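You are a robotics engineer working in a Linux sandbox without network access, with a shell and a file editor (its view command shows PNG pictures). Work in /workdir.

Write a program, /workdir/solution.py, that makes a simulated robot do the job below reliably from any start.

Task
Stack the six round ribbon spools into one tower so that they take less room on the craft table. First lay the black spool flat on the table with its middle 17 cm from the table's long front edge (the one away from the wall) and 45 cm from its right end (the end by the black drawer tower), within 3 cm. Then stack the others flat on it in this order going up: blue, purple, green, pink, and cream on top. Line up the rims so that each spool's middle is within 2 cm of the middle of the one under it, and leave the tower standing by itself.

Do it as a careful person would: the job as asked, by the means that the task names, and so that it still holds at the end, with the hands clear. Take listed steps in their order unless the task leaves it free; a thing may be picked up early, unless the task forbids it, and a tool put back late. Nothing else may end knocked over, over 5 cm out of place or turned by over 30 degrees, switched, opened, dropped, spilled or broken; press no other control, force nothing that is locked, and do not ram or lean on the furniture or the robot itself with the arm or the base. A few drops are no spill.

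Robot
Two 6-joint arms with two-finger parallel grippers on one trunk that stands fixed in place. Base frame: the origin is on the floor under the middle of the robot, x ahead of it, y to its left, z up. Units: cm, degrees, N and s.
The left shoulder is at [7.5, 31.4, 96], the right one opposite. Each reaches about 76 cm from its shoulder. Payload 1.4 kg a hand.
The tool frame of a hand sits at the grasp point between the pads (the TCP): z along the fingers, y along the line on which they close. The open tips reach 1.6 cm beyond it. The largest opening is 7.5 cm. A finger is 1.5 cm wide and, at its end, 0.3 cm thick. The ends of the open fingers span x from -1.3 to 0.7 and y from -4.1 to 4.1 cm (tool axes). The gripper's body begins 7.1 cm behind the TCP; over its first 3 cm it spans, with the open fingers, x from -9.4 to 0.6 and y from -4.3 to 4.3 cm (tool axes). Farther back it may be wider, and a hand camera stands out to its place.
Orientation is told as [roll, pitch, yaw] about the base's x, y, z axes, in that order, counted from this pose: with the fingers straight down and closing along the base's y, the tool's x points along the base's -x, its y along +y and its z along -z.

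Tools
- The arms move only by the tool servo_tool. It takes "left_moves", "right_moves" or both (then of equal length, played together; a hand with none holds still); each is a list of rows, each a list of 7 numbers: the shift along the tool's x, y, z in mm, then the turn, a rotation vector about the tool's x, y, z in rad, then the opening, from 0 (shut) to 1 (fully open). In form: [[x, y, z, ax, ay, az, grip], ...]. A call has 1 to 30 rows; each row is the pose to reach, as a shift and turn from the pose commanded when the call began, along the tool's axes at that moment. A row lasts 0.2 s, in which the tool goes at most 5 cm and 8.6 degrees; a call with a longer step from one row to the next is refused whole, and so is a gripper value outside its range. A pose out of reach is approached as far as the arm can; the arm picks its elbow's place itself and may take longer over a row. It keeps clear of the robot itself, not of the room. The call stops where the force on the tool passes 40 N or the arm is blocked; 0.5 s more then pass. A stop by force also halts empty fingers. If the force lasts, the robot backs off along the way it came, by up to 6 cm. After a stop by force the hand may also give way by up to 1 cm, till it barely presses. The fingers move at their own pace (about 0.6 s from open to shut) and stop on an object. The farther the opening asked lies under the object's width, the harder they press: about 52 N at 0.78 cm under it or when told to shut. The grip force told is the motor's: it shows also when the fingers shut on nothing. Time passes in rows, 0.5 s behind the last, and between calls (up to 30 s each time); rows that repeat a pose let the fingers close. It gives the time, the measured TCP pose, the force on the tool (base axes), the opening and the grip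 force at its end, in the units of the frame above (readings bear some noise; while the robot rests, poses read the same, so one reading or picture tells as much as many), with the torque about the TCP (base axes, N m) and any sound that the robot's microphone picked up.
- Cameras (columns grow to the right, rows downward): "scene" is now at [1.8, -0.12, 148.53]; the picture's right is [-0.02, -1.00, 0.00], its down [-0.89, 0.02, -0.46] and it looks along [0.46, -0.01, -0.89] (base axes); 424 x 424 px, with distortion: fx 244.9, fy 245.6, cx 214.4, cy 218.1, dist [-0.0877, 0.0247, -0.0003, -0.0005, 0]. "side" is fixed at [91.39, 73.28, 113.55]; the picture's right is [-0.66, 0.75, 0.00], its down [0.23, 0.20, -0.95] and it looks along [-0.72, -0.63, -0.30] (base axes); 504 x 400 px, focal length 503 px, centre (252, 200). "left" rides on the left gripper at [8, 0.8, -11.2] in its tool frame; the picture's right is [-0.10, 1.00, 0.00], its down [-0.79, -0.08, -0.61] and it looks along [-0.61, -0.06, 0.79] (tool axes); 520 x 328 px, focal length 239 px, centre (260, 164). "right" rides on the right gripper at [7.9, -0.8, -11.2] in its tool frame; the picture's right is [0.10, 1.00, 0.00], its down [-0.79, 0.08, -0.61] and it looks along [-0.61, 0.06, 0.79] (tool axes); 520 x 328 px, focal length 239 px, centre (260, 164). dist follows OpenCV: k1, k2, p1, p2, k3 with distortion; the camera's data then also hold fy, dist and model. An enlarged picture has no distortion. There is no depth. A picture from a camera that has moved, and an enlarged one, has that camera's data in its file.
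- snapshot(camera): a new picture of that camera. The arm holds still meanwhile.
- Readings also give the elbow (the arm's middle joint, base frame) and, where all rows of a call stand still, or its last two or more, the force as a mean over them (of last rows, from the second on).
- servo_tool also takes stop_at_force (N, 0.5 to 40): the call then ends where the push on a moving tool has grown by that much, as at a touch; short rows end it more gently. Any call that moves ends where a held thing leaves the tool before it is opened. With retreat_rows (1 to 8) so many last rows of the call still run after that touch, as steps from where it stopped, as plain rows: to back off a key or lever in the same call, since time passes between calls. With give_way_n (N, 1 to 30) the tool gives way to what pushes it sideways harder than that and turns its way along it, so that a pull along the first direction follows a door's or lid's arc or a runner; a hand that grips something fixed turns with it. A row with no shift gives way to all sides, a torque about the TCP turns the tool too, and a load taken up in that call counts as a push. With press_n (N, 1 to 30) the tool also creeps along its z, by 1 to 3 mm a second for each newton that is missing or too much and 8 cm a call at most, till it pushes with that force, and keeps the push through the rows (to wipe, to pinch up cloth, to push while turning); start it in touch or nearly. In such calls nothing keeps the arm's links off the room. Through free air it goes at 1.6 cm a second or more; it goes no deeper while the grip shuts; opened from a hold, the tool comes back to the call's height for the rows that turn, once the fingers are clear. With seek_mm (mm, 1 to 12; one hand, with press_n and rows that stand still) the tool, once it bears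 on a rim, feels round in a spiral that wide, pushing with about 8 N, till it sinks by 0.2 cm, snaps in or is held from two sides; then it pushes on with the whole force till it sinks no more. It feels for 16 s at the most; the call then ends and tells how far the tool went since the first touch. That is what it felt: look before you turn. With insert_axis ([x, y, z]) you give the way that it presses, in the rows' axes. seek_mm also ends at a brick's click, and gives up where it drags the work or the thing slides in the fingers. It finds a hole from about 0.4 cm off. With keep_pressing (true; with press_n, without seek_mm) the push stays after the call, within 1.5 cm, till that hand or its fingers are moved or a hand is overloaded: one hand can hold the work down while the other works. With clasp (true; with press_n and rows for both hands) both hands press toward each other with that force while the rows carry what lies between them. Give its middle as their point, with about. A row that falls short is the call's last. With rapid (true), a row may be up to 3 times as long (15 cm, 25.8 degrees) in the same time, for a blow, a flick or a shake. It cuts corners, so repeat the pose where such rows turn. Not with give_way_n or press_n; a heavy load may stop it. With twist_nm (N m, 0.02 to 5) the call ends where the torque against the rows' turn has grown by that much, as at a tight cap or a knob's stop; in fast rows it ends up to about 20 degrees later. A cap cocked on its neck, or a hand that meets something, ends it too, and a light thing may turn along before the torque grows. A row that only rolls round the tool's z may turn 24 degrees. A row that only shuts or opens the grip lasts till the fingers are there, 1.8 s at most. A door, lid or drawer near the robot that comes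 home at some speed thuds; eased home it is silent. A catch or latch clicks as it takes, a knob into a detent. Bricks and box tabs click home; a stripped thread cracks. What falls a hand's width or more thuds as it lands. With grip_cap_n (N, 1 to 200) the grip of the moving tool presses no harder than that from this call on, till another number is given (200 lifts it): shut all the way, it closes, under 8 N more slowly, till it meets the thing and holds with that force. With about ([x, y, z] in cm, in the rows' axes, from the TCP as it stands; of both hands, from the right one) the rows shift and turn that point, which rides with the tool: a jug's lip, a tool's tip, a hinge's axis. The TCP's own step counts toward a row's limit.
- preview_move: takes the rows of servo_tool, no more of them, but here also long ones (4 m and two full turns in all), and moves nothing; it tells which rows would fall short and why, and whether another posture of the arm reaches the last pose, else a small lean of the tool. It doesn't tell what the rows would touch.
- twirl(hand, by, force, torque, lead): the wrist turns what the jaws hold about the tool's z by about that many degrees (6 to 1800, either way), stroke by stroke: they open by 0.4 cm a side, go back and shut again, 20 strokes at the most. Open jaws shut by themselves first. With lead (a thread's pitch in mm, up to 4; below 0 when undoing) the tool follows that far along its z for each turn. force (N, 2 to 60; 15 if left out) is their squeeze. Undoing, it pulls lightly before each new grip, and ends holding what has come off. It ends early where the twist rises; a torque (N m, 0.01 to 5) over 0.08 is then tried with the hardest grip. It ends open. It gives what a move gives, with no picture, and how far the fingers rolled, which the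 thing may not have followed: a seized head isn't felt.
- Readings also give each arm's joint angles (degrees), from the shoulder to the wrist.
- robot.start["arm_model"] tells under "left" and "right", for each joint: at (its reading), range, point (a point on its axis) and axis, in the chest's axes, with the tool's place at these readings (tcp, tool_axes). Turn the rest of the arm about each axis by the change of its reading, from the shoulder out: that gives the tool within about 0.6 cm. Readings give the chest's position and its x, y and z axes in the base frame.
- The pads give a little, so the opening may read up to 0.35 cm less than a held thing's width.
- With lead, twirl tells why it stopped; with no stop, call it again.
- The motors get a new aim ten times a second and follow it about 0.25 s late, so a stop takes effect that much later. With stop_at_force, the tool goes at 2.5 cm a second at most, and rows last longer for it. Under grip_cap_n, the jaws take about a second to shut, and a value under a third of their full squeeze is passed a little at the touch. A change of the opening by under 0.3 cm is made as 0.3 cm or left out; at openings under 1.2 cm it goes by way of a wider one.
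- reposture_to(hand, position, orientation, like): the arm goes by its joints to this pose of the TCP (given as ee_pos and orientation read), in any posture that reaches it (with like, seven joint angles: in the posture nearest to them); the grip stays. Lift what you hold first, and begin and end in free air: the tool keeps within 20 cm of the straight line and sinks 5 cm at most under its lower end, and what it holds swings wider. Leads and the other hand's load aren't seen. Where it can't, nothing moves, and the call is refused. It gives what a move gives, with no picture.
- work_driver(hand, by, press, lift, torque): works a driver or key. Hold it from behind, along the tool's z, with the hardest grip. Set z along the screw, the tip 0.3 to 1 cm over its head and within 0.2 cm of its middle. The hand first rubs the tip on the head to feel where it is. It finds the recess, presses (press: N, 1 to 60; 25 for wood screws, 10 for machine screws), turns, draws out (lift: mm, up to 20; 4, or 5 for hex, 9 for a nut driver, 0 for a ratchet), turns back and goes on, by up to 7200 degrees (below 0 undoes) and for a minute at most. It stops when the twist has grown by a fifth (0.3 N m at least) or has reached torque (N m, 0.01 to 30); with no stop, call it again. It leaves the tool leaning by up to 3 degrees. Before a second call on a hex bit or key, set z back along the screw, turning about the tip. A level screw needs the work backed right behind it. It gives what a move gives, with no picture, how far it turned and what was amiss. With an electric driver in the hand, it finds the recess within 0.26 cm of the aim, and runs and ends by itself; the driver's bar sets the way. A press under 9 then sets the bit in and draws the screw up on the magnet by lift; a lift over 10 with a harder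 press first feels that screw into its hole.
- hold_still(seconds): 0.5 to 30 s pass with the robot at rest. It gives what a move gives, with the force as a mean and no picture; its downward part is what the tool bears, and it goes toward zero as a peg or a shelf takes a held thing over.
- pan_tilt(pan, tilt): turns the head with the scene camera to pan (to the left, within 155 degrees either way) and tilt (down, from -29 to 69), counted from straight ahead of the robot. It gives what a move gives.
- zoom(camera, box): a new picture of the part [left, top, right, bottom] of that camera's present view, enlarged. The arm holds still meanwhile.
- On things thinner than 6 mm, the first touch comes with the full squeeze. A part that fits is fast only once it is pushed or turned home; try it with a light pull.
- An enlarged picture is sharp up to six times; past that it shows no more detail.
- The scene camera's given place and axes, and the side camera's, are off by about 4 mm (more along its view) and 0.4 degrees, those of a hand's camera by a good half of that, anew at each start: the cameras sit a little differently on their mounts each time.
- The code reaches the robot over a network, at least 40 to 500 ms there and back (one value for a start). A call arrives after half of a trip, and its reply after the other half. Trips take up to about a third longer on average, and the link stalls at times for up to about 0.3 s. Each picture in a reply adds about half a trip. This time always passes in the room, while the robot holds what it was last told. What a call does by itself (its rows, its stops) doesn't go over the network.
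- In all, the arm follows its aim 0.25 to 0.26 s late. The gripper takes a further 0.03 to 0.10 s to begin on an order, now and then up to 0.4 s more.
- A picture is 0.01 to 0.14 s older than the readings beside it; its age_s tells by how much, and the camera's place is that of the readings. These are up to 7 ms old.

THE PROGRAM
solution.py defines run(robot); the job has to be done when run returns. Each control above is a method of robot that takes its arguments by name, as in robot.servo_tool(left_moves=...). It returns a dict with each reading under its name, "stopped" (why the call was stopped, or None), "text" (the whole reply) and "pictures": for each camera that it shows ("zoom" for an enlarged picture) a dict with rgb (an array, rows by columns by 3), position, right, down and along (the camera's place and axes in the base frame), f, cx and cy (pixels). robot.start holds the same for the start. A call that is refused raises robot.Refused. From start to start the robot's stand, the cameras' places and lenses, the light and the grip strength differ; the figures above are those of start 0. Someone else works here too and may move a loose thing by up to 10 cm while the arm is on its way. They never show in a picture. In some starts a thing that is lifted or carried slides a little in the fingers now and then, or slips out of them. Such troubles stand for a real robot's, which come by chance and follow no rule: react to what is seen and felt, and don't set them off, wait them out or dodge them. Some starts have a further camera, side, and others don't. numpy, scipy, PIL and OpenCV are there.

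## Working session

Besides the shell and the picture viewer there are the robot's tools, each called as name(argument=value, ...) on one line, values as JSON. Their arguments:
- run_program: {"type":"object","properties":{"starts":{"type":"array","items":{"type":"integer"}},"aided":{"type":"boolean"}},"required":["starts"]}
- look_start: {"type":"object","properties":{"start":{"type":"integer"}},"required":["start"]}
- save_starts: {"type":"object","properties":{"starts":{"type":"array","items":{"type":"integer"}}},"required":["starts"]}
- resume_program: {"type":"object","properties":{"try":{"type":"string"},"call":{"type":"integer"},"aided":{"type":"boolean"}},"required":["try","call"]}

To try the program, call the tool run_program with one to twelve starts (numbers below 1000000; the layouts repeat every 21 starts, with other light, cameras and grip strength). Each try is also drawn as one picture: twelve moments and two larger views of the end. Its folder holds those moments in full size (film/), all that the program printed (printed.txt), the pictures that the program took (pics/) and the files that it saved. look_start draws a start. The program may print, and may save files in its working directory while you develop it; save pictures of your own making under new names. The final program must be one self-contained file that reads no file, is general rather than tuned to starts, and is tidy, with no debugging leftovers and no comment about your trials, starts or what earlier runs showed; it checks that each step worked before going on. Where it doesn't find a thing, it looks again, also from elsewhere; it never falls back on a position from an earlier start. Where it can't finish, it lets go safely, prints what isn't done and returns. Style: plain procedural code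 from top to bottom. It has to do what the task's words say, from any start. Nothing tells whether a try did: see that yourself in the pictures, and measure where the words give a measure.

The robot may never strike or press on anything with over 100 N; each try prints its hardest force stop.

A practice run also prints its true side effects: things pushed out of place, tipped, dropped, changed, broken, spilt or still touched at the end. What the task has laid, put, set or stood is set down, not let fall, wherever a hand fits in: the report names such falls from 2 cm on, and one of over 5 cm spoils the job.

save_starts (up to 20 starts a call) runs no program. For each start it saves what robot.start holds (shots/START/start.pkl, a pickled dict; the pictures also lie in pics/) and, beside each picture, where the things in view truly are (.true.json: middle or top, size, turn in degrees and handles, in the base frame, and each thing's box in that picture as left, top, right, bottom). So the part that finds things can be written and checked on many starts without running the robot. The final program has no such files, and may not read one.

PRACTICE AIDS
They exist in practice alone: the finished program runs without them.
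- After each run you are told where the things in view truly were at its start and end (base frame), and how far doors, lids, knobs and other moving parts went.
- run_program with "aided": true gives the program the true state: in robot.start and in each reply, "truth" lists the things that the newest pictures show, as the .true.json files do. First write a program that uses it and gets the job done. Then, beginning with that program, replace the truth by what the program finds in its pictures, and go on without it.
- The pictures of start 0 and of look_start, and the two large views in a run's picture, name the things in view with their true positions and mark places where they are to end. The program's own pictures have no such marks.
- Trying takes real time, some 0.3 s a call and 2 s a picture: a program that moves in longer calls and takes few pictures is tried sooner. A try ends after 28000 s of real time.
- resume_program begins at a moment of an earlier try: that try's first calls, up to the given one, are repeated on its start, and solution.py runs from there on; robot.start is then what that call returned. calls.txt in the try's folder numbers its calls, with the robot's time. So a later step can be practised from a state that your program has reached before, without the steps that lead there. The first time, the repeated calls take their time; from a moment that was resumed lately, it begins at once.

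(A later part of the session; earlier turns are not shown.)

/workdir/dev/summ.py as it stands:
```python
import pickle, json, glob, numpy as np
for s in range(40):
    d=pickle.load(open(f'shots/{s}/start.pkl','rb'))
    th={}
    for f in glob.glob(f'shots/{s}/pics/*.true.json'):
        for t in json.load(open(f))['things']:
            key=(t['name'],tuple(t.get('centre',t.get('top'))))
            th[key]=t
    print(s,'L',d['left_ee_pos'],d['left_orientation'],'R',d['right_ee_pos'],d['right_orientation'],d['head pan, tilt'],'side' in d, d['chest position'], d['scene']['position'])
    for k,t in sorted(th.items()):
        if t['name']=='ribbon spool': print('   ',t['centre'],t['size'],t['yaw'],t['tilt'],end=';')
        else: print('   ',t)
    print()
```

```bash
cd /workdir; sed -i "s/d\['scene'\]/d['pictures']['scene']/; s/'side' in d,/'side' in d['pictures'],/" dev/summ.py; python3 dev/summ.py
```

```text
0 L [22.64, 49.53, 102.11] [0.9, 0.0, 0.1] R [25.97, -8.62, 99.96] [0.0, -0.3, 0.1] [-1.0, 62.8] True [0.01, 0.01, 96.0] [ 1.8000e+00 -1.2000e-01  1.4853e+02]
    {'name': 'craft table front strip', 'top': [46.5, 55.0, 75.0], 'size': [160.0, 24.0], 'yaw': -90.0}
    [39.0, 12.0, 75.9] [6.8, 7.2, 1.8] -90.0 0;    [41.0, 0.0, 75.9] [6.8, 7.2, 1.8] -90.0 0;    [41.0, 24.0, 75.9] [6.8, 7.2, 1.8] -90.0 0;    [43.0, -12.0, 75.9] [6.8, 7.2, 1.8] -90.0 0;    [52.0, 0.0, 75.9] [6.8, 7.2, 1.8] -90.0 0;    [52.0, 24.0, 75.9] [6.8, 7.2, 1.8] -90.0 0;
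1 L [30.7, 54.75, 92.6] [0.8, -0.1, 0.1] R [26.56, -7.64, 101.75] [0.5, -1.0, 0.0] [-0.5, 56.9] True [-0.01, -0.0, 96.0] [ 2.4700e+00 -6.0000e-02  1.4922e+02]
    {'name': 'bone folder', 'centre': [59.5, -8.3, 75.2], 'size': [17.0, 2.2, 0.5], 'yaw': 82.0, 'tilt': 0, 'foot_top_z': [75.0, 75.5]}
    {'name': 'card sheet', 'centre': [70.9, 56.1, 75.2], 'corners': [[85.2, 45.4, 75.2], [84.7, 67.4, 75.2], [56.7, 66.8, 75.2], [57.2, 44.8, 75.2]], 'top_z': 75.2, 'own_corners': [[56.7, 66.8, 75.2], [57.2, 44.8, 75.2], [85.2, 45.4, 75.2], [84.7, 67.4, 75.2]], 'lies_open': 1.0, 'box': [223, 218, 337, 284]}
    {'name': 'craft table front strip', 'top': [41.5, 50.0, 75.0], 'size': [160.0, 24.0], 'yaw': -90.0}
    {'name': 'paper glue bottle', 'centre': [63.0, 5.0, 80.6], 'size': [3.4, 3.4, 11.3], 'yaw': 80.0, 'tilt': 0, 'foot_top_z': [75.0, 86.3], 'box': [0, 250, 47, 304]}
    {'name': 'pencil', 'centre': [57.5, -27.0, 75.4], 'size': [17.2, 0.8, 0.8], 'yaw': -87.0, 'tilt': 0, 'foot_top_z': [75.0, 75.8]}
    [34.0, 7.0, 75.9] [6.8, 7.2, 1.8] -90.0 0;    [36.0, -5.0, 75.9] [6.8, 7.2, 1.8] -90.0 0;    [36.0, 19.0, 75.9] [6.8, 7.2, 1.8] -90.0 0;    [38.0, -17.0, 75.9] [6.8, 7.2, 1.8] -90.0 0;    [47.0, -5.0, 75.9] [6.8, 7.2, 1.8] -90.0 0;    [47.0, 19.0, 75.9] [6.8, 7.2, 1.8] -90.0 0;    {'name': 'rose picture panel', 'centre': [65.1, 60.0, 75.3], 'size': [10.6, 14.0, 0.1], 'yaw': -165.0, 'tilt': 0, 'foot_top_z': [75.2, 75.4], 'box': [266, 224, 339, 256]}

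2 L [24.75, 47.57, 101.14] [0.7, 0.1, 0.3] R [30.59, -13.12, 99.34] [0.4, 0.0, 0.0] [1.6, 54.4] True [-0.0, -0.02, 96.0] [  2.74   0.21 149.53]
    {'name': 'bone folder', 'centre': [64.5, -8.3, 75.2], 'size': [17.0, 2.2, 0.5], 'yaw': 82.0, 'tilt': 0, 'foot_top_z': [75.0, 75.5], 'box': [0, 229, 63, 237]}
    {'name': 'craft table front strip', 'top': [46.5, 50.0, 75.0], 'size': [160.0, 24.0], 'yaw': -90.0}
    {'name': 'pencil', 'centre': [62.5, -27.0, 75.4], 'size': [17.2, 0.8, 0.8], 'yaw': -87.0, 'tilt': 0, 'foot_top_z': [75.0, 75.8]}
    [39.0, 7.0, 75.9] [6.8, 7.2, 1.8] -90.0 0;    [41.0, -5.0, 75.9] [6.8, 7.2, 1.8] -90.0 0;    [41.0, 19.0, 75.9] [6.8, 7.2, 1.8] -90.0 0;    [43.0, -17.0, 75.9] [6.8, 7.2, 1.8] -90.0 0;    [52.0, -5.0, 75.9] [6.8, 7.2, 1.8] -90.0 0;    [52.0, 19.0, 75.9] [6.8, 7.2, 1.8] -90.0 0;
3 L [32.71, 26.46, 100.82] [0.5, -0.1, 0.0] R [31.98, -9.24, 92.53] [0.7, -0.1, 0.1] [-6.7, 63.0] True [0.01, -0.01, 96.0] [  1.72  -0.74 148.5 ]
    {'name': 'bone folder', 'centre': [64.5, -3.3, 75.2], 'size': [17.0, 2.2, 0.5], 'yaw': 82.0, 'tilt': 0, 'foot_top_z': [75.0, 75.5]}
    {'name': 'craft table front strip', 'top': [46.5, 55.0, 75.0], 'size': [160.0, 24.0], 'yaw': -90.0}
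    {'name': 'paper glue bottle', 'centre': [68.0, 10.0, 80.6], 'size': [3.4, 3.4, 11.3], 'yaw': 80.0, 'tilt': 0, 'foot_top_z': [75.0, 86.3], 'box': [197, 214, 211, 260]}
    {'name': 'pencil', 'centre': [62.5, -22.0, 75.4], 'size': [17.2, 0.8, 0.8], 'yaw': -87.0, 'tilt': 0, 'foot_top_z': [75.0, 75.8], 'box': [23, 214, 95, 229]}
    [39.0, 12.0, 75.9] [6.8, 7.2, 1.8] -90.0 0;    [41.0, 0.0, 75.9] [6.8, 7.2, 1.8] -90.0 0;    [41.0, 24.0, 75.9] [6.8, 7.2, 1.8] -90.0 0;    [43.0, -12.0, 75.9] [6.8, 7.2, 1.8] -90.0 0;    [52.0, 0.0, 75.9] [6.8, 7.2, 1.8] -90.0 0;    [52.0, 24.0, 75.9] [6.8, 7.2, 1.8] -90.0 0;
4 L [33.29, 20.97, 95.19] [-0.2, 0.2, -0.2] R [26.27, -7.15, 98.31] [0.7, -0.1, 0.0] [1.0, 68.8] True [0.0, -0.0, 96.01] [1.030e+00 1.000e-01 1.479e+02]
    {'name': 'bone folder', 'centre': [59.5, -8.3, 75.2], 'size': [17.0, 2.2, 0.5], 'yaw': 82.0, 'tilt': 0, 'foot_top_z': [75.0, 75.5], 'box': [74, 202, 138, 213]}
    {'name': 'craft table front strip', 'top': [41.5, 50.0, 75.0], 'size': [160.0, 24.0], 'yaw': -90.0}
    {'name': 'ivory paper rosebud', 'centre': [70.6, 32.4, 75.7], 'size': [2.0, 1.9, 1.0], 'yaw': -12.0, 'tilt': 0, 'foot_top_z': [75.2, 76.2], 'box': [320, 234, 329, 241]}
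    {'name': 'paper glue bottle', 'centre': [63.0, 5.0, 80.6], 'size': [3.4, 3.4, 11.3], 'yaw': 80.0, 'tilt': 0, 'foot_top_z': [75.0, 86.3]}
    {'name': 'pencil', 'centre': [57.5, -27.0, 75.4], 'size': [17.2, 0.8, 0.8], 'yaw': -87.0, 'tilt': 0, 'foot_top_z': [75.0, 75.8], 'box': [0, 201, 65, 210]}
    [34.0, 7.0, 75.9] [6.8, 7.2, 1.8] -90.0 0;    [36.0, -5.0, 75.9] [6.8, 7.2, 1.8] -90.0 0;    [36.0, 19.0, 75.9] [6.8, 7.2, 1.8] -90.0 0;    [38.0, -17.0, 75.9] [6.8, 7.2, 1.8] -90.0 0;    [47.0, -5.0, 75.9] [6.8, 7.2, 1.8] -90.0 0;    [47.0, 19.0, 75.9] [6.8, 7.2, 1.8] -90.0 0;    {'name': 'small pale pink paper rose', 'centre': [71.6, 29.9, 75.9], 'size': [2.7, 2.7, 1.4], 'yaw': 89.0, 'tilt': 0, 'foot_top_z': [75.2, 76.6], 'box': [307, 236, 319, 246]}
    {'name': 'tacky glue bottle', 'centre': [72.0, 7.0, 81.5], 'size': [4.2, 4.2, 13.1], 'yaw': 85.0, 'tilt': 0, 'foot_top_z': [75.0, 88.1], 'box': [204, 237, 219, 282]}

5 L [25.01, 48.06, 95.63] [0.6, 0.2, 0.2] R [32.43, -7.38, 92.51] [0.5, 0.1, 0.1] [-10.1, 63.4] True [-0.01, 0.0, 96.0] [  1.62  -1.11 148.46]
    {'name': 'bone folder', 'centre': [64.5, -8.3, 75.2], 'size': [17.0, 2.2, 0.5], 'yaw': 82.0, 'tilt': 0, 'foot_top_z': [75.0, 75.5], 'box': [0, 253, 71, 260]}
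    {'name': 'craft table front strip', 'top': [46.5, 50.0, 75.0], 'size': [160.0, 24.0], 'yaw': -90.0}
    {'name': 'paper glue bottle', 'centre': [68.0, 5.0, 80.6], 'size': [3.4, 3.4, 11.3], 'yaw': 80.0, 'tilt': 0, 'foot_top_z': [75.0, 86.3], 'box': [69, 257, 101, 311]}
    {'name': 'pencil', 'centre': [62.5, -27.0, 75.4], 'size': [17.2, 0.8, 0.8], 'yaw': -87.0, 'tilt': 0, 'foot_top_z': [75.0, 75.8]}
    [39.0, 7.0, 75.9] [6.8, 7.2, 1.8] -90.0 0;    [41.0, -5.0, 75.9] [6.8, 7.2, 1.8] -90.0 0;    [41.0, 19.0, 75.9] [6.8, 7.2, 1.8] -90.0 0;    [43.0, -17.0, 75.9] [6.8, 7.2, 1.8] -90.0 0;    [52.0, -5.0, 75.9] [6.8, 7.2, 1.8] -90.0 0;    [52.0, 19.0, 75.9] [6.8, 7.2, 1.8] -90.0 0;
6 L [28.1, 56.97, 92.53] [0.8, 0.0, 0.2] R [32.89, -5.84, 92.47] [-0.2, -0.3, 0.3] [5.5, 54.7] True [0.01, 0.01, 95.99] [  2.67   0.71 149.49]
    {'name': 'bone folder', 'centre': [64.5, -3.3, 75.2], 'size': [17.0, 2.2, 0.5], 'yaw': 82.0, 'tilt': 0, 'foot_top_z': [75.0, 75.5], 'box': [0, 263, 36, 271]}
    {'name': 'craft table front strip', 'top': [46.5, 55.0, 75.0], 'size': [160.0, 24.0], 'yaw': -90.0}
    {'name': 'paper glue bottle', 'centre': [68.0, 10.0, 80.6], 'size': [3.4, 3.4, 11.3], 'yaw': 80.0, 'tilt': 0, 'foot_top_z': [75.0, 86.3], 'box': [26, 268, 72, 328]}
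    {'name': 'pencil', 'centre': [62.5, -22.0, 75.4], 'size': [17.2, 0.8, 0.8], 'yaw': -87.0, 'tilt': 0, 'foot_top_z': [75.0, 75.8]}
    [39.0, 12.0, 75.9] [6.8, 7.2, 1.8] -90.0 0;    [41.0, 0.0, 75.9] [6.8, 7.2, 1.8] -90.0 0;    [41.0, 24.0, 75.9] [6.8, 7.2, 1.8] -90.0 0;    [43.0, -12.0, 75.9] [6.8, 7.2, 1.8] -90.0 0;    [52.0, 0.0, 75.9] [6.8, 7.2, 1.8] -90.0 0;    [52.0, 24.0, 75.9] [6.8, 7.2, 1.8] -90.0 0;
7 L [24.97, 48.06, 99.67] [0.3, -0.2, 0.0] R [26.53, -5.94, 95.57] [0.4, 0.1, 0.2] [-1.2, 65.2] True [0.01, 0.0, 96.01] [ 1.5000e+00 -1.3000e-01  1.4827e+02]
    {'name': 'bone folder', 'centre': [59.5, -8.3, 75.2], 'size': [17.0, 2.2, 0.5], 'yaw': 82.0, 'tilt': 0, 'foot_top_z': [75.0, 75.5], 'box': [0, 235, 71, 243]}
    {'name': 'craft table front strip', 'top': [41.5, 50.0, 75.0], 'size': [160.0, 24.0], 'yaw': -90.0}
    {'name': 'paper glue bottle', 'centre': [63.0, 5.0, 80.6], 'size': [3.4, 3.4, 11.3], 'yaw': 80.0, 'tilt': 0, 'foot_top_z': [75.0, 86.3], 'box': [66, 240, 99, 291]}
    {'name': 'pencil', 'centre': [57.5, -27.0, 75.4], 'size': [17.2, 0.8, 0.8], 'yaw': -87.0, 'tilt': 0, 'foot_top_z': [75.0, 75.8]}
    [34.0, 7.0, 75.9] [6.8, 7.2, 1.8] -90.0 0;    [36.0, -5.0, 75.9] [6.8, 7.2, 1.8] -90.0 0;    [36.0, 19.0, 75.9] [6.8, 7.2, 1.8] -90.0 0;    [38.0, -17.0, 75.9] [6.8, 7.2, 1.8] -90.0 0;    [47.0, -5.0, 75.9] [6.8, 7.2, 1.8] -90.0 0;    [47.0, 19.0, 75.9] [6.8, 7.2, 1.8] -90.0 0;
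8 L [25.02, 47.76, 100.4] [0.3, -0.1, 0.0] R [32.27, -8.16, 92.48] [0.4, 0.1, 0.1] [2.6, 49.2] True [-0.0, 0.01, 95.99] [  3.25   0.35 150.22]
    {'name': 'bone folder', 'centre': [64.5, -8.3, 75.2], 'size': [17.0, 2.2, 0.5], 'yaw': 82.0, 'tilt': 0, 'foot_top_z': [75.0, 75.5], 'box': [33, 236, 93, 246]}
    {'name': 'craft table front strip', 'top': [46.5, 50.0, 75.0], 'size': [160.0, 24.0], 'yaw': -90.0}
    {'name': 'paper glue bottle', 'centre': [68.0, 5.0, 80.6], 'size': [3.4, 3.4, 11.3], 'yaw': 80.0, 'tilt': 0, 'foot_top_z': [75.0, 86.3], 'box': [96, 273, 107, 291]}
    {'name': 'pencil', 'centre': [62.5, -27.0, 75.4], 'size': [17.2, 0.8, 0.8], 'yaw': -87.0, 'tilt': 0, 'foot_top_z': [75.0, 75.8], 'box': [0, 235, 27, 240]}
    [39.0, 7.0, 75.9] [6.8, 7.2, 1.8] -90.0 0;    [41.0, -5.0, 75.9] [6.8, 7.2, 1.8] -90.0 0;    [41.0, 19.0, 75.9] [6.8, 7.2, 1.8] -90.0 0;    [43.0, -17.0, 75.9] [6.8, 7.2, 1.8] -90.0 0;    [52.0, -5.0, 75.9] [6.8, 7.2, 1.8] -90.0 0;    [52.0, 19.0, 75.9] [6.8, 7.2, 1.8] -90.0 0;
9 L [28.09, 57.15, 92.64] [0.9, 0.1, 0.3] R [31.68, -10.14, 97.69] [0.2, 0.3, 0.2] [13.9, 67.0] True [-0.01, 0.02, 95.97] [  1.09   1.41 148.07]
    {'name': 'bone folder', 'centre': [64.5, -3.3, 75.2], 'size': [17.0, 2.2, 0.5], 'yaw': 82.0, 'tilt': 0, 'foot_top_z': [75.0, 75.5], 'box': [0, 265, 58, 272]}
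    {'name': 'craft table front strip', 'top': [46.5, 55.0, 75.0], 'size': [160.0, 24.0], 'yaw': -90.0}
    {'name': 'pencil', 'centre': [62.5, -22.0, 75.4], 'size': [17.2, 0.8, 0.8], 'yaw': -87.0, 'tilt': 0, 'foot_top_z': [75.0, 75.8]}
    [39.0, 12.0, 75.9] [6.8, 7.2, 1.8] -90.0 0;    [41.0, 0.0, 75.9] [6.8, 7.2, 1.8] -90.0 0;    [41.0, 24.0, 75.9] [6.8, 7.2, 1.8] -90.0 0;    [43.0, -12.0, 75.9] [6.8, 7.2, 1.8] -90.0 0;    [52.0, 0.0, 75.9] [6.8, 7.2, 1.8] -90.0 0;    [52.0, 24.0, 75.9] [6.8, 7.2, 1.8] -90.0 0;
10 L [24.76, 47.99, 97.71] [0.7, 0.2, 0.0] R [26.6, -6.16, 96.89] [0.3, -0.2, 0.2] [-11.3, 68.8] True [-0.01, 0.0, 96.0] [  0.93  -1.1  147.9 ]
    {'name': 'bone folder', 'centre': [59.5, -8.3, 75.2], 'size': [17.0, 2.2, 0.5], 'yaw': 82.0, 'tilt': 0, 'foot_top_z': [75.0, 75.5], 'box': [0, 237, 70, 247]}
    {'name': 'craft table front strip', 'top': [41.5, 50.0, 75.0], 'size': [160.0, 24.0], 'yaw': -90.0}
    {'name': 'paper glue bottle', 'centre': [63.0, 5.0, 80.6], 'size': [3.4, 3.4, 11.3], 'yaw': 80.0, 'tilt': 0, 'foot_top_z': [75.0, 86.3], 'box': [62, 245, 97, 299]}
    {'name': 'pencil', 'centre': [57.5, -27.0, 75.4], 'size': [17.2, 0.8, 0.8], 'yaw': -87.0, 'tilt': 0, 'foot_top_z': [75.0, 75.8]}
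    [34.0, 7.0, 75.9] [6.8, 7.2, 1.8] -90.0 0;    [36.0, -5.0, 75.9] [6.8, 7.2, 1.8] -90.0 0;    [36.0, 19.0, 75.9] [6.8, 7.2, 1.8] -90.0 0;    [38.0, -17.0, 75.9] [6.8, 7.2, 1.8] -90.0 0;    [47.0, -5.0, 75.9] [6.8, 7.2, 1.8] -90.0 0;    [47.0, 19.0, 75.9] [6.8, 7.2, 1.8] -90.0 0;
11 L [24.88, 47.78, 99.43] [0.7, 0.2, 0.1] R [30.75, -12.7, 98.66] [0.5, 0.1, 0.1] [-0.7, 65.0] True [-0.0, 0.01, 96.01] [ 1.5200e+00 -8.0000e-02  1.4829e+02]
    {'name': 'bone folder', 'centre': [64.5, -8.3, 75.2], 'size': [17.0, 2.2, 0.5], 'yaw': 82.0, 'tilt': 0, 'foot_top_z': [75.0, 75.5], 'box': [16, 241, 87, 248]}
    {'name': 'craft table front strip', 'top': [46.5, 50.0, 75.0], 'size': [160.0, 24.0], 'yaw': -90.0}
    {'name': 'pencil', 'centre': [62.5, -27.0, 75.4], 'size': [17.2, 0.8, 0.8], 'yaw': -87.0, 'tilt': 0, 'foot_top_z': [75.0, 75.8]}
    [39.0, 7.0, 75.9] [6.8, 7.2, 1.8] -90.0 0;    [41.0, -5.0, 75.9] [6.8, 7.2, 1.8] -90.0 0;    [41.0, 19.0, 75.9] [6.8, 7.2, 1.8] -90.0 0;    [43.0, -17.0, 75.9] [6.8, 7.2, 1.8] -90.0 0;    [52.0, -5.0, 75.9] [6.8, 7.2, 1.8] -90.0 0;    [52.0, 19.0, 75.9] [6.8, 7.2, 1.8] -90.0 0;
12 L [33.84, 26.45, 100.85] [0.4, 0.1, -0.1] R [26.7, -5.48, 99.2] [0.5, -0.1, 0.1] [-1.8, 49.6] True [0.01, 0.01, 96.02] [  3.21  -0.25 150.17]
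    {'name': 'bone folder', 'centre': [64.5, -3.3, 75.2], 'size': [17.0, 2.2, 0.5], 'yaw': 82.0, 'tilt': 0, 'foot_top_z': [75.0, 75.5], 'box': [111, 185, 154, 194]}
    {'name': 'craft table front strip', 'top': [46.5, 55.0, 75.0], 'size': [160.0, 24.0], 'yaw': -90.0}
    {'name': 'paper glue bottle', 'centre': [68.0, 10.0, 80.6], 'size': [3.4, 3.4, 11.3], 'yaw': 80.0, 'tilt': 0, 'foot_top_z': [75.0, 86.3], 'box': [202, 192, 216, 233]}
    [39.0, 12.0, 75.9] [6.8, 7.2, 1.8] -90.0 0;    [41.0, 0.0, 75.9] [6.8, 7.2, 1.8] -90.0 0;    [41.0, 24.0, 75.9] [6.8, 7.2, 1.8] -90.0 0;    [43.0, -12.0, 75.9] [6.8, 7.2, 1.8] -90.0 0;    [52.0, 0.0, 75.9] [6.8, 7.2, 1.8] -90.0 0;    [52.0, 24.0, 75.9] [6.8, 7.2, 1.8] -90.0 0;
13 L [24.9, 47.94, 96.53] [0.3, -0.3, 0.1] R [31.73, -10.15, 97.49] [0.6, -0.1, 0.1] [6.9, 68.8] True [0.01, -0.01, 96.01] [  1.07   0.69 147.69]
    {'name': 'bone folder', 'centre': [59.5, -8.3, 75.2], 'size': [17.0, 2.2, 0.5], 'yaw': 82.0, 'tilt': 0, 'foot_top_z': [75.0, 75.5], 'box': [0, 245, 73, 253]}
    {'name': 'craft table front strip', 'top': [41.5, 50.0, 75.0], 'size': [160.0, 24.0], 'yaw': -90.0}
    {'name': 'eraser', 'centre': [70.0, -8.5, 75.6], 'size': [6.2, 2.2, 1.2], 'yaw': -70.0, 'tilt': 0, 'foot_top_z': [75.0, 76.2], 'box': [48, 268, 74, 282]}
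    {'name': 'paper glue bottle', 'centre': [63.0, 5.0, 80.6], 'size': [3.4, 3.4, 11.3], 'yaw': 80.0, 'tilt': 0, 'foot_top_z': [75.0, 86.3], 'box': [67, 250, 103, 305]}
    {'name': 'pencil', 'centre': [57.5, -27.0, 75.4], 'size': [17.2, 0.8, 0.8], 'yaw': -87.0, 'tilt': 0, 'foot_top_z': [75.0, 75.8]}
    [34.0, 7.0, 75.9] [6.8, 7.2, 1.8] -90.0 0;    [36.0, -5.0, 75.9] [6.8, 7.2, 1.8] -90.0 0;    [36.0, 19.0, 75.9] [6.8, 7.2, 1.8] -90.0 0;    [38.0, -17.0, 75.9] [6.8, 7.2, 1.8] -90.0 0;    [47.0, -5.0, 75.9] [6.8, 7.2, 1.8] -90.0 0;    [47.0, 19.0, 75.9] [6.8, 7.2, 1.8] -90.0 0;
14 L [33.23, 21.39, 97.7] [0.3, 0.0, 0.0] R [37.15, -13.11, 92.47] [0.5, 0.0, 0.1] [2.3, 57.0] True [-0.01, 0.01, 96.0] [  2.46   0.28 149.21]
    {'name': 'bone folder', 'centre': [64.5, -8.3, 75.2], 'size': [17.0, 2.2, 0.5], 'yaw': 82.0, 'tilt': 0, 'foot_top_z': [75.0, 75.5], 'box': [109, 211, 121, 219]}
    {'name': 'craft table front strip', 'top': [46.5, 50.0, 75.0], 'size': [160.0, 24.0], 'yaw': -90.0}
    {'name': 'eraser', 'centre': [75.0, -8.5, 75.6], 'size': [6.2, 2.2, 1.2], 'yaw': -70.0, 'tilt': 0, 'foot_top_z': [75.0, 76.2]}
    {'name': 'paper glue bottle', 'centre': [68.0, 5.0, 80.6], 'size': [3.4, 3.4, 11.3], 'yaw': 80.0, 'tilt': 0, 'foot_top_z': [75.0, 86.3], 'box': [199, 216, 217, 268]}
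    {'name': 'pencil', 'centre': [62.5, -27.0, 75.4], 'size': [17.2, 0.8, 0.8], 'yaw': -87.0, 'tilt': 0, 'foot_top_z': [75.0, 75.8], 'box': [31, 211, 100, 222]}
    [39.0, 7.0, 75.9] [6.8, 7.2, 1.8] -90.0 0;    [41.0, -5.0, 75.9] [6.8, 7.2, 1.8] -90.0 0;    [41.0, 19.0, 75.9] [6.8, 7.2, 1.8] -90.0 0;    [43.0, -17.0, 75.9] [6.8, 7.2, 1.8] -90.0 0;    [52.0, -5.0, 75.9] [6.8, 7.2, 1.8] -90.0 0;    [52.0, 19.0, 75.9] [6.8, 7.2, 1.8] -90.0 0;
< truncated lines 91-175 >
....0, 75.8], 'box': [15, 220, 94, 231]}
    [39.0, 12.0, 75.9] [6.8, 7.2, 1.8] -90.0 0;    [41.0, 0.0, 75.9] [6.8, 7.2, 1.8] -90.0 0;    [41.0, 24.0, 75.9] [6.8, 7.2, 1.8] -90.0 0;    [43.0, -12.0, 75.9] [6.8, 7.2, 1.8] -90.0 0;    [52.0, 0.0, 75.9] [6.8, 7.2, 1.8] -90.0 0;    [52.0, 24.0, 75.9] [6.8, 7.2, 1.8] -90.0 0;
28 L [24.95, 48.0, 98.54] [0.4, -0.3, 0.0] R [26.47, -6.19, 98.06] [0.4, 0.1, 0.2] [4.1, 68.1] True [0.01, 0.02, 96.01] [  1.11   0.41 147.96]
    {'name': 'bone folder', 'centre': [59.5, -8.3, 75.2], 'size': [17.0, 2.2, 0.5], 'yaw': 82.0, 'tilt': 0, 'foot_top_z': [75.0, 75.5], 'box': [0, 240, 69, 247]}
    {'name': 'craft table front strip', 'top': [41.5, 50.0, 75.0], 'size': [160.0, 24.0], 'yaw': -90.0}
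    {'name': 'paper glue bottle', 'centre': [63.0, 5.0, 80.6], 'size': [3.4, 3.4, 11.3], 'yaw': 80.0, 'tilt': 0, 'foot_top_z': [75.0, 86.3], 'box': [63, 244, 99, 297]}
    {'name': 'pencil', 'centre': [57.5, -27.0, 75.4], 'size': [17.2, 0.8, 0.8], 'yaw': -87.0, 'tilt': 0, 'foot_top_z': [75.0, 75.8]}
    [34.0, 7.0, 75.9] [6.8, 7.2, 1.8] -90.0 0;    [36.0, -5.0, 75.9] [6.8, 7.2, 1.8] -90.0 0;    [36.0, 19.0, 75.9] [6.8, 7.2, 1.8] -90.0 0;    [38.0, -17.0, 75.9] [6.8, 7.2, 1.8] -90.0 0;    [47.0, -5.0, 75.9] [6.8, 7.2, 1.8] -90.0 0;    [47.0, 19.0, 75.9] [6.8, 7.2, 1.8] -90.0 0;
29 L [24.85, 47.78, 100.8] [0.6, 0.4, 0.0] R [30.81, -12.8, 97.28] [0.4, 0.0, -0.1] [-7.2, 50.5] True [0.0, 0.01, 96.01] [  3.07  -0.97 150.05]
    {'name': 'bone folder', 'centre': [64.5, -8.3, 75.2], 'size': [17.0, 2.2, 0.5], 'yaw': 82.0, 'tilt': 0, 'foot_top_z': [75.0, 75.5], 'box': [39, 238, 105, 247]}
    {'name': 'craft table front strip', 'top': [46.5, 50.0, 75.0], 'size': [160.0, 24.0], 'yaw': -90.0}
    {'name': 'pencil', 'centre': [62.5, -27.0, 75.4], 'size': [17.2, 0.8, 0.8], 'yaw': -87.0, 'tilt': 0, 'foot_top_z': [75.0, 75.8], 'box': [0, 237, 32, 242]}
    [39.0, 7.0, 75.9] [6.8, 7.2, 1.8] -90.0 0;    [41.0, -5.0, 75.9] [6.8, 7.2, 1.8] -90.0 0;    [41.0, 19.0, 75.9] [6.8, 7.2, 1.8] -90.0 0;    [43.0, -17.0, 75.9] [6.8, 7.2, 1.8] -90.0 0;    [52.0, -5.0, 75.9] [6.8, 7.2, 1.8] -90.0 0;    [52.0, 19.0, 75.9] [6.8, 7.2, 1.8] -90.0 0;
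30 L [22.87, 49.67, 98.28] [0.8, 0.2, 0.2] R [26.53, -6.15, 97.48] [0.3, 0.1, 0.1] [-6.9, 61.0] True [0.01, 0.0, 96.02] [  1.96  -0.79 148.73]
    {'name': 'bone folder', 'centre': [64.5, -3.3, 75.2], 'size': [17.0, 2.2, 0.5], 'yaw': 82.0, 'tilt': 0, 'foot_top_z': [75.0, 75.5], 'box': [44, 252, 92, 258]}
    {'name': 'craft table front strip', 'top': [46.5, 55.0, 75.0], 'size': [160.0, 24.0], 'yaw': -90.0}
    [39.0, 12.0, 75.9] [6.8, 7.2, 1.8] -90.0 0;    [41.0, 0.0, 75.9] [6.8, 7.2, 1.8] -90.0 0;    [41.0, 24.0, 75.9] [6.8, 7.2, 1.8] -90.0 0;    [43.0, -12.0, 75.9] [6.8, 7.2, 1.8] -90.0 0;    [52.0, 0.0, 75.9] [6.8, 7.2, 1.8] -90.0 0;    [52.0, 24.0, 75.9] [6.8, 7.2, 1.8] -90.0 0;
31 L [36.3, 16.08, 92.47] [0.2, -0.6, 0.1] R [37.4, -12.7, 92.46] [-0.1, -0.3, 0.2] [7.1, 68.8] True [-0.0, 0.0, 96.0] [  1.     0.7  147.88]
    {'name': 'bone folder', 'centre': [59.5, -8.3, 75.2], 'size': [17.0, 2.2, 0.5], 'yaw': 82.0, 'tilt': 0, 'foot_top_z': [75.0, 75.5], 'box': [70, 216, 126, 226]}
    {'name': 'eraser', 'centre': [70.0, -8.5, 75.6], 'size': [6.2, 2.2, 1.2], 'yaw': -70.0, 'tilt': 0, 'foot_top_z': [75.0, 76.2]}
    {'name': 'ivory paper rosebud', 'centre': [70.6, 32.4, 75.7], 'size': [2.0, 1.9, 1.0], 'yaw': -12.0, 'tilt': 0, 'foot_top_z': [75.2, 76.2]}
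    {'name': 'pale pink paper rosebud', 'centre': [73.9, 30.8, 75.8], 'size': [2.0, 1.9, 1.1], 'yaw': 155.0, 'tilt': 0, 'foot_top_z': [75.2, 76.3]}
    {'name': 'paper glue bottle', 'centre': [63.0, 5.0, 80.6], 'size': [3.4, 3.4, 11.3], 'yaw': 80.0, 'tilt': 0, 'foot_top_z': [75.0, 86.3], 'box': [207, 222, 214, 265]}
    {'name': 'pencil', 'centre': [57.5, -27.0, 75.4], 'size': [17.2, 0.8, 0.8], 'yaw': -87.0, 'tilt': 0, 'foot_top_z': [75.0, 75.8], 'box': [0, 216, 58, 227]}
    [34.0, 7.0, 75.9] [6.8, 7.2, 1.8] -90.0 0;    [36.0, -5.0, 75.9] [6.8, 7.2, 1.8] -90.0 0;    [36.0, 19.0, 75.9] [6.8, 7.2, 1.8] -90.0 0;    [38.0, -17.0, 75.9] [6.8, 7.2, 1.8] -90.0 0;    [47.0, -5.0, 75.9] [6.8, 7.2, 1.8] -90.0 0;    [47.0, 19.0, 75.9] [6.8, 7.2, 1.8] -90.0 0;    {'name': 'small pale pink paper rose', 'centre': [71.6, 29.9, 75.9], 'size': [2.7, 2.7, 1.4], 'yaw': 89.0, 'tilt': 0, 'foot_top_z': [75.2, 76.6]}
    {'name': 'small pale pink paper rose', 'centre': [72.8, 32.8, 75.9], 'size': [2.7, 2.6, 1.4], 'yaw': -120.0, 'tilt': 0, 'foot_top_z': [75.2, 76.6]}
    {'name': 'small pale pink paper rose', 'centre': [75.0, 28.8, 75.9], 'size': [2.6, 2.6, 1.3], 'yaw': 96.0, 'tilt': 0, 'foot_top_z': [75.2, 76.5]}
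    {'name': 'tacky glue bottle', 'centre': [72.0, 7.0, 81.5], 'size': [4.2, 4.2, 13.1], 'yaw': 85.0, 'tilt': 0, 'foot_top_z': [75.0, 88.1], 'box': [210, 249, 234, 280]}

32 L [30.94, 54.42, 94.74] [0.7, -0.2, 0.2] R [32.14, -8.61, 92.56] [0.6, 0.0, 0.1] [-9.4, 68.0] True [0.01, -0.01, 95.99] [  1.06  -0.94 147.98]
    {'name': 'bone folder', 'centre': [64.5, -8.3, 75.2], 'size': [17.0, 2.2, 0.5], 'yaw': 82.0, 'tilt': 0, 'foot_top_z': [75.0, 75.5], 'box': [0, 242, 36, 250]}
    {'name': 'craft table front strip', 'top': [46.5, 50.0, 75.0], 'size': [160.0, 24.0], 'yaw': -90.0}
    {'name': 'paper glue bottle', 'centre': [68.0, 5.0, 80.6], 'size': [3.4, 3.4, 11.3], 'yaw': 80.0, 'tilt': 0, 'foot_top_z': [75.0, 86.3], 'box': [24, 247, 70, 304]}
    {'name': 'pencil', 'centre': [62.5, -27.0, 75.4], 'size': [17.2, 0.8, 0.8], 'yaw': -87.0, 'tilt': 0, 'foot_top_z': [75.0, 75.8]}
    [39.0, 7.0, 75.9] [6.8, 7.2, 1.8] -90.0 0;    [41.0, -5.0, 75.9] [6.8, 7.2, 1.8] -90.0 0;    [41.0, 19.0, 75.9] [6.8, 7.2, 1.8] -90.0 0;    [43.0, -17.0, 75.9] [6.8, 7.2, 1.8] -90.0 0;    [52.0, -5.0, 75.9] [6.8, 7.2, 1.8] -90.0 0;    [52.0, 19.0, 75.9] [6.8, 7.2, 1.8] -90.0 0;    {'name': 'rose picture panel', 'centre': [70.1, 60.0, 75.3], 'size': [10.6, 14.0, 0.1], 'yaw': -165.0, 'tilt': 0, 'foot_top_z': [75.2, 75.4], 'box': [268, 224, 339, 251]}

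33 L [23.07, 49.94, 98.26] [0.7, 0.2, 0.4] R [33.03, -4.6, 92.54] [0.6, 0.0, 0.2] [11.4, 61.4] True [-0.0, -0.0, 96.0] [  1.83   1.3  148.68]
    {'name': 'bone folder', 'centre': [64.5, -3.3, 75.2], 'size': [17.0, 2.2, 0.5], 'yaw': 82.0, 'tilt': 0, 'foot_top_z': [75.0, 75.5], 'box': [10, 241, 84, 249]}
    {'name': 'craft table front strip', 'top': [46.5, 55.0, 75.0], 'size': [160.0, 24.0], 'yaw': -90.0}
    {'name': 'eraser', 'centre': [75.0, -3.5, 75.6], 'size': [6.2, 2.2, 1.2], 'yaw': -70.0, 'tilt': 0, 'foot_top_z': [75.0, 76.2], 'box': [62, 259, 85, 270]}
    {'name': 'paper glue bottle', 'centre': [68.0, 10.0, 80.6], 'size': [3.4, 3.4, 11.3], 'yaw': 80.0, 'tilt': 0, 'foot_top_z': [75.0, 86.3], 'box': [90, 270, 101, 292]}
    {'name': 'pencil', 'centre': [62.5, -22.0, 75.4], 'size': [17.2, 0.8, 0.8], 'yaw': -87.0, 'tilt': 0, 'foot_top_z': [75.0, 75.8]}
    [39.0, 12.0, 75.9] [6.8, 7.2, 1.8] -90.0 0;    [41.0, 0.0, 75.9] [6.8, 7.2, 1.8] -90.0 0;    [41.0, 24.0, 75.9] [6.8, 7.2, 1.8] -90.0 0;    [43.0, -12.0, 75.9] [6.8, 7.2, 1.8] -90.0 0;    [52.0, 0.0, 75.9] [6.8, 7.2, 1.8] -90.0 0;    [52.0, 24.0, 75.9] [6.8, 7.2, 1.8] -90.0 0;
34 L [24.9, 47.97, 97.11] [0.3, -0.3, 0.1] R [32.43, -7.59, 92.52] [0.7, -0.1, 0.1] [5.0, 61.3] True [0.0, 0.0, 95.99] [  1.95   0.57 148.7 ]
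    {'name': 'bone folder', 'centre': [59.5, -8.3, 75.2], 'size': [17.0, 2.2, 0.5], 'yaw': 82.0, 'tilt': 0, 'foot_top_z': [75.0, 75.5], 'box': [0, 245, 73, 253]}
    {'name': 'craft table front strip', 'top': [41.5, 50.0, 75.0], 'size': [160.0, 24.0], 'yaw': -90.0}
    {'name': 'eraser', 'centre': [70.0, -8.5, 75.6], 'size': [6.2, 2.2, 1.2], 'yaw': -70.0, 'tilt': 0, 'foot_top_z': [75.0, 76.2], 'box': [48, 268, 74, 282]}
    {'name': 'paper glue bottle', 'centre': [63.0, 5.0, 80.6], 'size': [3.4, 3.4, 11.3], 'yaw': 80.0, 'tilt': 0, 'foot_top_z': [75.0, 86.3], 'box': [67, 253, 101, 304]}
    {'name': 'pencil', 'centre': [57.5, -27.0, 75.4], 'size': [17.2, 0.8, 0.8], 'yaw': -87.0, 'tilt': 0, 'foot_top_z': [75.0, 75.8]}
    [34.0, 7.0, 75.9] [6.8, 7.2, 1.8] -90.0 0;    [36.0, -5.0, 75.9] [6.8, 7.2, 1.8] -90.0 0;    [36.0, 19.0, 75.9] [6.8, 7.2, 1.8] -90.0 0;    [38.0, -17.0, 75.9] [6.8, 7.2, 1.8] -90.0 0;    [47.0, -5.0, 75.9] [6.8, 7.2, 1.8] -90.0 0;    [47.0, 19.0, 75.9] [6.8, 7.2, 1.8] -90.0 0;    {'name': 'tacky glue bottle', 'centre': [72.0, 7.0, 81.5], 'size': [4.2, 4.2, 13.1], 'yaw': 85.0, 'tilt': 0, 'foot_top_z': [75.0, 88.1], 'box': [93, 277, 125, 328]}

35 L [24.95, 47.85, 98.48] [0.6, 0.1, 0.2] R [36.84, -13.91, 92.49] [0.5, 0.0, 0.1] [4.1, 48.9] True [0.01, -0.01, 95.99] [  3.26   0.56 150.27]
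    {'name': 'bone folder', 'centre': [64.5, -8.3, 75.2], 'size': [17.0, 2.2, 0.5], 'yaw': 82.0, 'tilt': 0, 'foot_top_z': [75.0, 75.5], 'box': [19, 244, 83, 251]}
    {'name': 'craft table front strip', 'top': [46.5, 50.0, 75.0], 'size': [160.0, 24.0], 'yaw': -90.0}
    {'name': 'eraser', 'centre': [75.0, -8.5, 75.6], 'size': [6.2, 2.2, 1.2], 'yaw': -70.0, 'tilt': 0, 'foot_top_z': [75.0, 76.2], 'box': [68, 262, 90, 275]}
    {'name': 'paper glue bottle', 'centre': [68.0, 5.0, 80.6], 'size': [3.4, 3.4, 11.3], 'yaw': 80.0, 'tilt': 0, 'foot_top_z': [75.0, 86.3], 'box': [90, 267, 107, 295]}
    {'name': 'pencil', 'centre': [62.5, -27.0, 75.4], 'size': [17.2, 0.8, 0.8], 'yaw': -87.0, 'tilt': 0, 'foot_top_z': [75.0, 75.8], 'box': [0, 245, 11, 250]}
    [39.0, 7.0, 75.9] [6.8, 7.2, 1.8] -90.0 0;    [41.0, -5.0, 75.9] [6.8, 7.2, 1.8] -90.0 0;    [41.0, 19.0, 75.9] [6.8, 7.2, 1.8] -90.0 0;    [43.0, -17.0, 75.9] [6.8, 7.2, 1.8] -90.0 0;    [52.0, -5.0, 75.9] [6.8, 7.2, 1.8] -90.0 0;    [52.0, 19.0, 75.9] [6.8, 7.2, 1.8] -90.0 0;
36 L [24.74, 48.07, 101.05] [0.7, 0.2, 0.2] R [37.45, -12.52, 92.47] [-0.1, -0.3, 0.3] [-2.6, 61.1] True [-0.03, -0.0, 96.0] [  1.99  -0.29 148.72]
    {'name': 'bone folder', 'centre': [59.5, -8.3, 75.2], 'size': [17.0, 2.2, 0.5], 'yaw': 82.0, 'tilt': 0, 'foot_top_z': [75.0, 75.5], 'box': [10, 226, 83, 233]}
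    {'name': 'craft table front strip', 'top': [41.5, 50.0, 75.0], 'size': [160.0, 24.0], 'yaw': -90.0}
    {'name': 'eraser', 'centre': [70.0, -8.5, 75.6], 'size': [6.2, 2.2, 1.2], 'yaw': -70.0, 'tilt': 0, 'foot_top_z': [75.0, 76.2], 'box': [60, 247, 84, 260]}
    {'name': 'paper glue bottle', 'centre': [63.0, 5.0, 80.6], 'size': [3.4, 3.4, 11.3], 'yaw': 80.0, 'tilt': 0, 'foot_top_z': [75.0, 86.3], 'box': [81, 253, 96, 277]}
    {'name': 'pencil', 'centre': [57.5, -27.0, 75.4], 'size': [17.2, 0.8, 0.8], 'yaw': -87.0, 'tilt': 0, 'foot_top_z': [75.0, 75.8]}
    [34.0, 7.0, 75.9] [6.8, 7.2, 1.8] -90.0 0;    [36.0, -5.0, 75.9] [6.8, 7.2, 1.8] -90.0 0;    [36.0, 19.0, 75.9] [6.8, 7.2, 1.8] -90.0 0;    [38.0, -17.0, 75.9] [6.8, 7.2, 1.8] -90.0 0;    [47.0, -5.0, 75.9] [6.8, 7.2, 1.8] -90.0 0;    [47.0, 19.0, 75.9] [6.8, 7.2, 1.8] -90.0 0;    {'name': 'tacky glue bottle', 'centre': [72.0, 7.0, 81.5], 'size': [4.2, 4.2, 13.1], 'yaw': 85.0, 'tilt': 0, 'foot_top_z': [75.0, 88.1], 'box': [105, 277, 122, 303]}

37 L [40.77, 24.87, 92.55] [0.3, -0.5, 0.0] R [31.17, -11.81, 94.63] [0.4, 0.0, 0.1] [-9.8, 47.7] True [0.03, -0.02, 96.0] [  3.28  -1.35 150.43]
    {'name': 'bone folder', 'centre': [64.5, -8.3, 75.2], 'size': [17.0, 2.2, 0.5], 'yaw': 82.0, 'tilt': 0, 'foot_top_z': [75.0, 75.5], 'box': [32, 227, 108, 238]}
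    {'name': 'craft table front strip', 'top': [46.5, 50.0, 75.0], 'size': [160.0, 24.0], 'yaw': -90.0}
    {'name': 'ivory paper rosebud', 'centre': [75.6, 32.4, 75.7], 'size': [2.0, 1.9, 1.0], 'yaw': -12.0, 'tilt': 0, 'foot_top_z': [75.2, 76.2], 'box': [309, 245, 319, 253]}
    {'name': 'paper glue bottle', 'centre': [68.0, 5.0, 80.6], 'size': [3.4, 3.4, 11.3], 'yaw': 80.0, 'tilt': 0, 'foot_top_z': [75.0, 86.3]}
    {'name': 'pencil', 'centre': [62.5, -27.0, 75.4], 'size': [17.2, 0.8, 0.8], 'yaw': -87.0, 'tilt': 0, 'foot_top_z': [75.0, 75.8], 'box': [0, 228, 21, 235]}
    [39.0, 7.0, 75.9] [6.8, 7.2, 1.8] -90.0 0;    [41.0, -5.0, 75.9] [6.8, 7.2, 1.8] -90.0 0;    [41.0, 19.0, 75.9] [6.8, 7.2, 1.8] -90.0 0;    [43.0, -17.0, 75.9] [6.8, 7.2, 1.8] -90.0 0;    [52.0, -5.0, 75.9] [6.8, 7.2, 1.8] -90.0 0;    [52.0, 19.0, 75.9] [6.8, 7.2, 1.8] -90.0 0;    {'name': 'small pale pink paper rose', 'centre': [76.6, 29.9, 75.9], 'size': [2.7, 2.7, 1.4], 'yaw': 89.0, 'tilt': 0, 'foot_top_z': [75.2, 76.6], 'box': [296, 248, 309, 255]}
    {'name': 'small pale pink paper rose', 'centre': [79.7, 33.8, 76.4], 'size': [2.5, 2.7, 1.3], 'yaw': 119.0, 'tilt': 100, 'foot_top_z': [74.5, 78.3]}
    {'name': 'tacky glue bottle', 'centre': [77.0, 7.0, 81.5], 'size': [4.2, 4.2, 13.1], 'yaw': 85.0, 'tilt': 0, 'foot_top_z': [75.0, 88.1]}

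38 L [30.92, 54.58, 95.41] [0.8, 0.0, 0.0] R [32.13, -8.65, 95.76] [0.3, 0.1, 0.2] [-2.3, 60.6] True [-0.0, -0.0, 96.0] [  2.05  -0.27 148.77]
    {'name': 'bone folder', 'centre': [64.5, -8.3, 75.2], 'size': [17.0, 2.2, 0.5], 'yaw': 82.0, 'tilt': 0, 'foot_top_z': [75.0, 75.5], 'box': [0, 234, 49, 244]}
    {'name': 'craft table front strip', 'top': [46.5, 50.0, 75.0], 'size': [160.0, 24.0], 'yaw': -90.0}
    {'name': 'paper glue bottle', 'centre': [68.0, 5.0, 80.6], 'size': [3.4, 3.4, 11.3], 'yaw': 80.0, 'tilt': 0, 'foot_top_z': [75.0, 86.3], 'box': [35, 242, 81, 297]}
    {'name': 'pencil', 'centre': [62.5, -27.0, 75.4], 'size': [17.2, 0.8, 0.8], 'yaw': -87.0, 'tilt': 0, 'foot_top_z': [75.0, 75.8]}
    [39.0, 7.0, 75.9] [6.8, 7.2, 1.8] -90.0 0;    [41.0, -5.0, 75.9] [6.8, 7.2, 1.8] -90.0 0;    [41.0, 19.0, 75.9] [6.8, 7.2, 1.8] -90.0 0;    [43.0, -17.0, 75.9] [6.8, 7.2, 1.8] -90.0 0;    [52.0, -5.0, 75.9] [6.8, 7.2, 1.8] -90.0 0;    [52.0, 19.0, 75.9] [6.8, 7.2, 1.8] -90.0 0;    {'name': 'rose picture panel', 'centre': [70.1, 60.0, 75.3], 'size': [10.6, 14.0, 0.1], 'yaw': -165.0, 'tilt': 0, 'foot_top_z': [75.2, 75.4], 'box': [277, 230, 337, 243]}

39 L [24.95, 47.89, 97.43] [0.7, 0.0, 0.4] R [32.28, -7.87, 92.49] [0.5, 0.1, 0.2] [-14.5, 64.9] True [-0.01, 0.02, 96.01] [  1.33  -1.54 148.29]
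    {'name': 'bone folder', 'centre': [64.5, -8.3, 75.2], 'size': [17.0, 2.2, 0.5], 'yaw': 82.0, 'tilt': 0, 'foot_top_z': [75.0, 75.5], 'box': [0, 250, 75, 259]}
    {'name': 'craft table front strip', 'top': [46.5, 50.0, 75.0], 'size': [160.0, 24.0], 'yaw': -90.0}
    {'name': 'paper glue bottle', 'centre': [68.0, 5.0, 80.6], 'size': [3.4, 3.4, 11.3], 'yaw': 80.0, 'tilt': 0, 'foot_top_z': [75.0, 86.3], 'box': [76, 261, 100, 303]}
    {'name': 'pencil', 'centre': [62.5, -27.0, 75.4], 'size': [17.2, 0.8, 0.8], 'yaw': -87.0, 'tilt': 0, 'foot_top_z': [75.0, 75.8]}
    [39.0, 7.0, 75.9] [6.8, 7.2, 1.8] -90.0 0;    [41.0, -5.0, 75.9] [6.8, 7.2, 1.8] -90.0 0;    [41.0, 19.0, 75.9] [6.8, 7.2, 1.8] -90.0 0;    [43.0, -17.0, 75.9] [6.8, 7.2, 1.8] -90.0 0;    [52.0, -5.0, 75.9] [6.8, 7.2, 1.8] -90.0 0;    [52.0, 19.0, 75.9] [6.8, 7.2, 1.8] -90.0 0;
```

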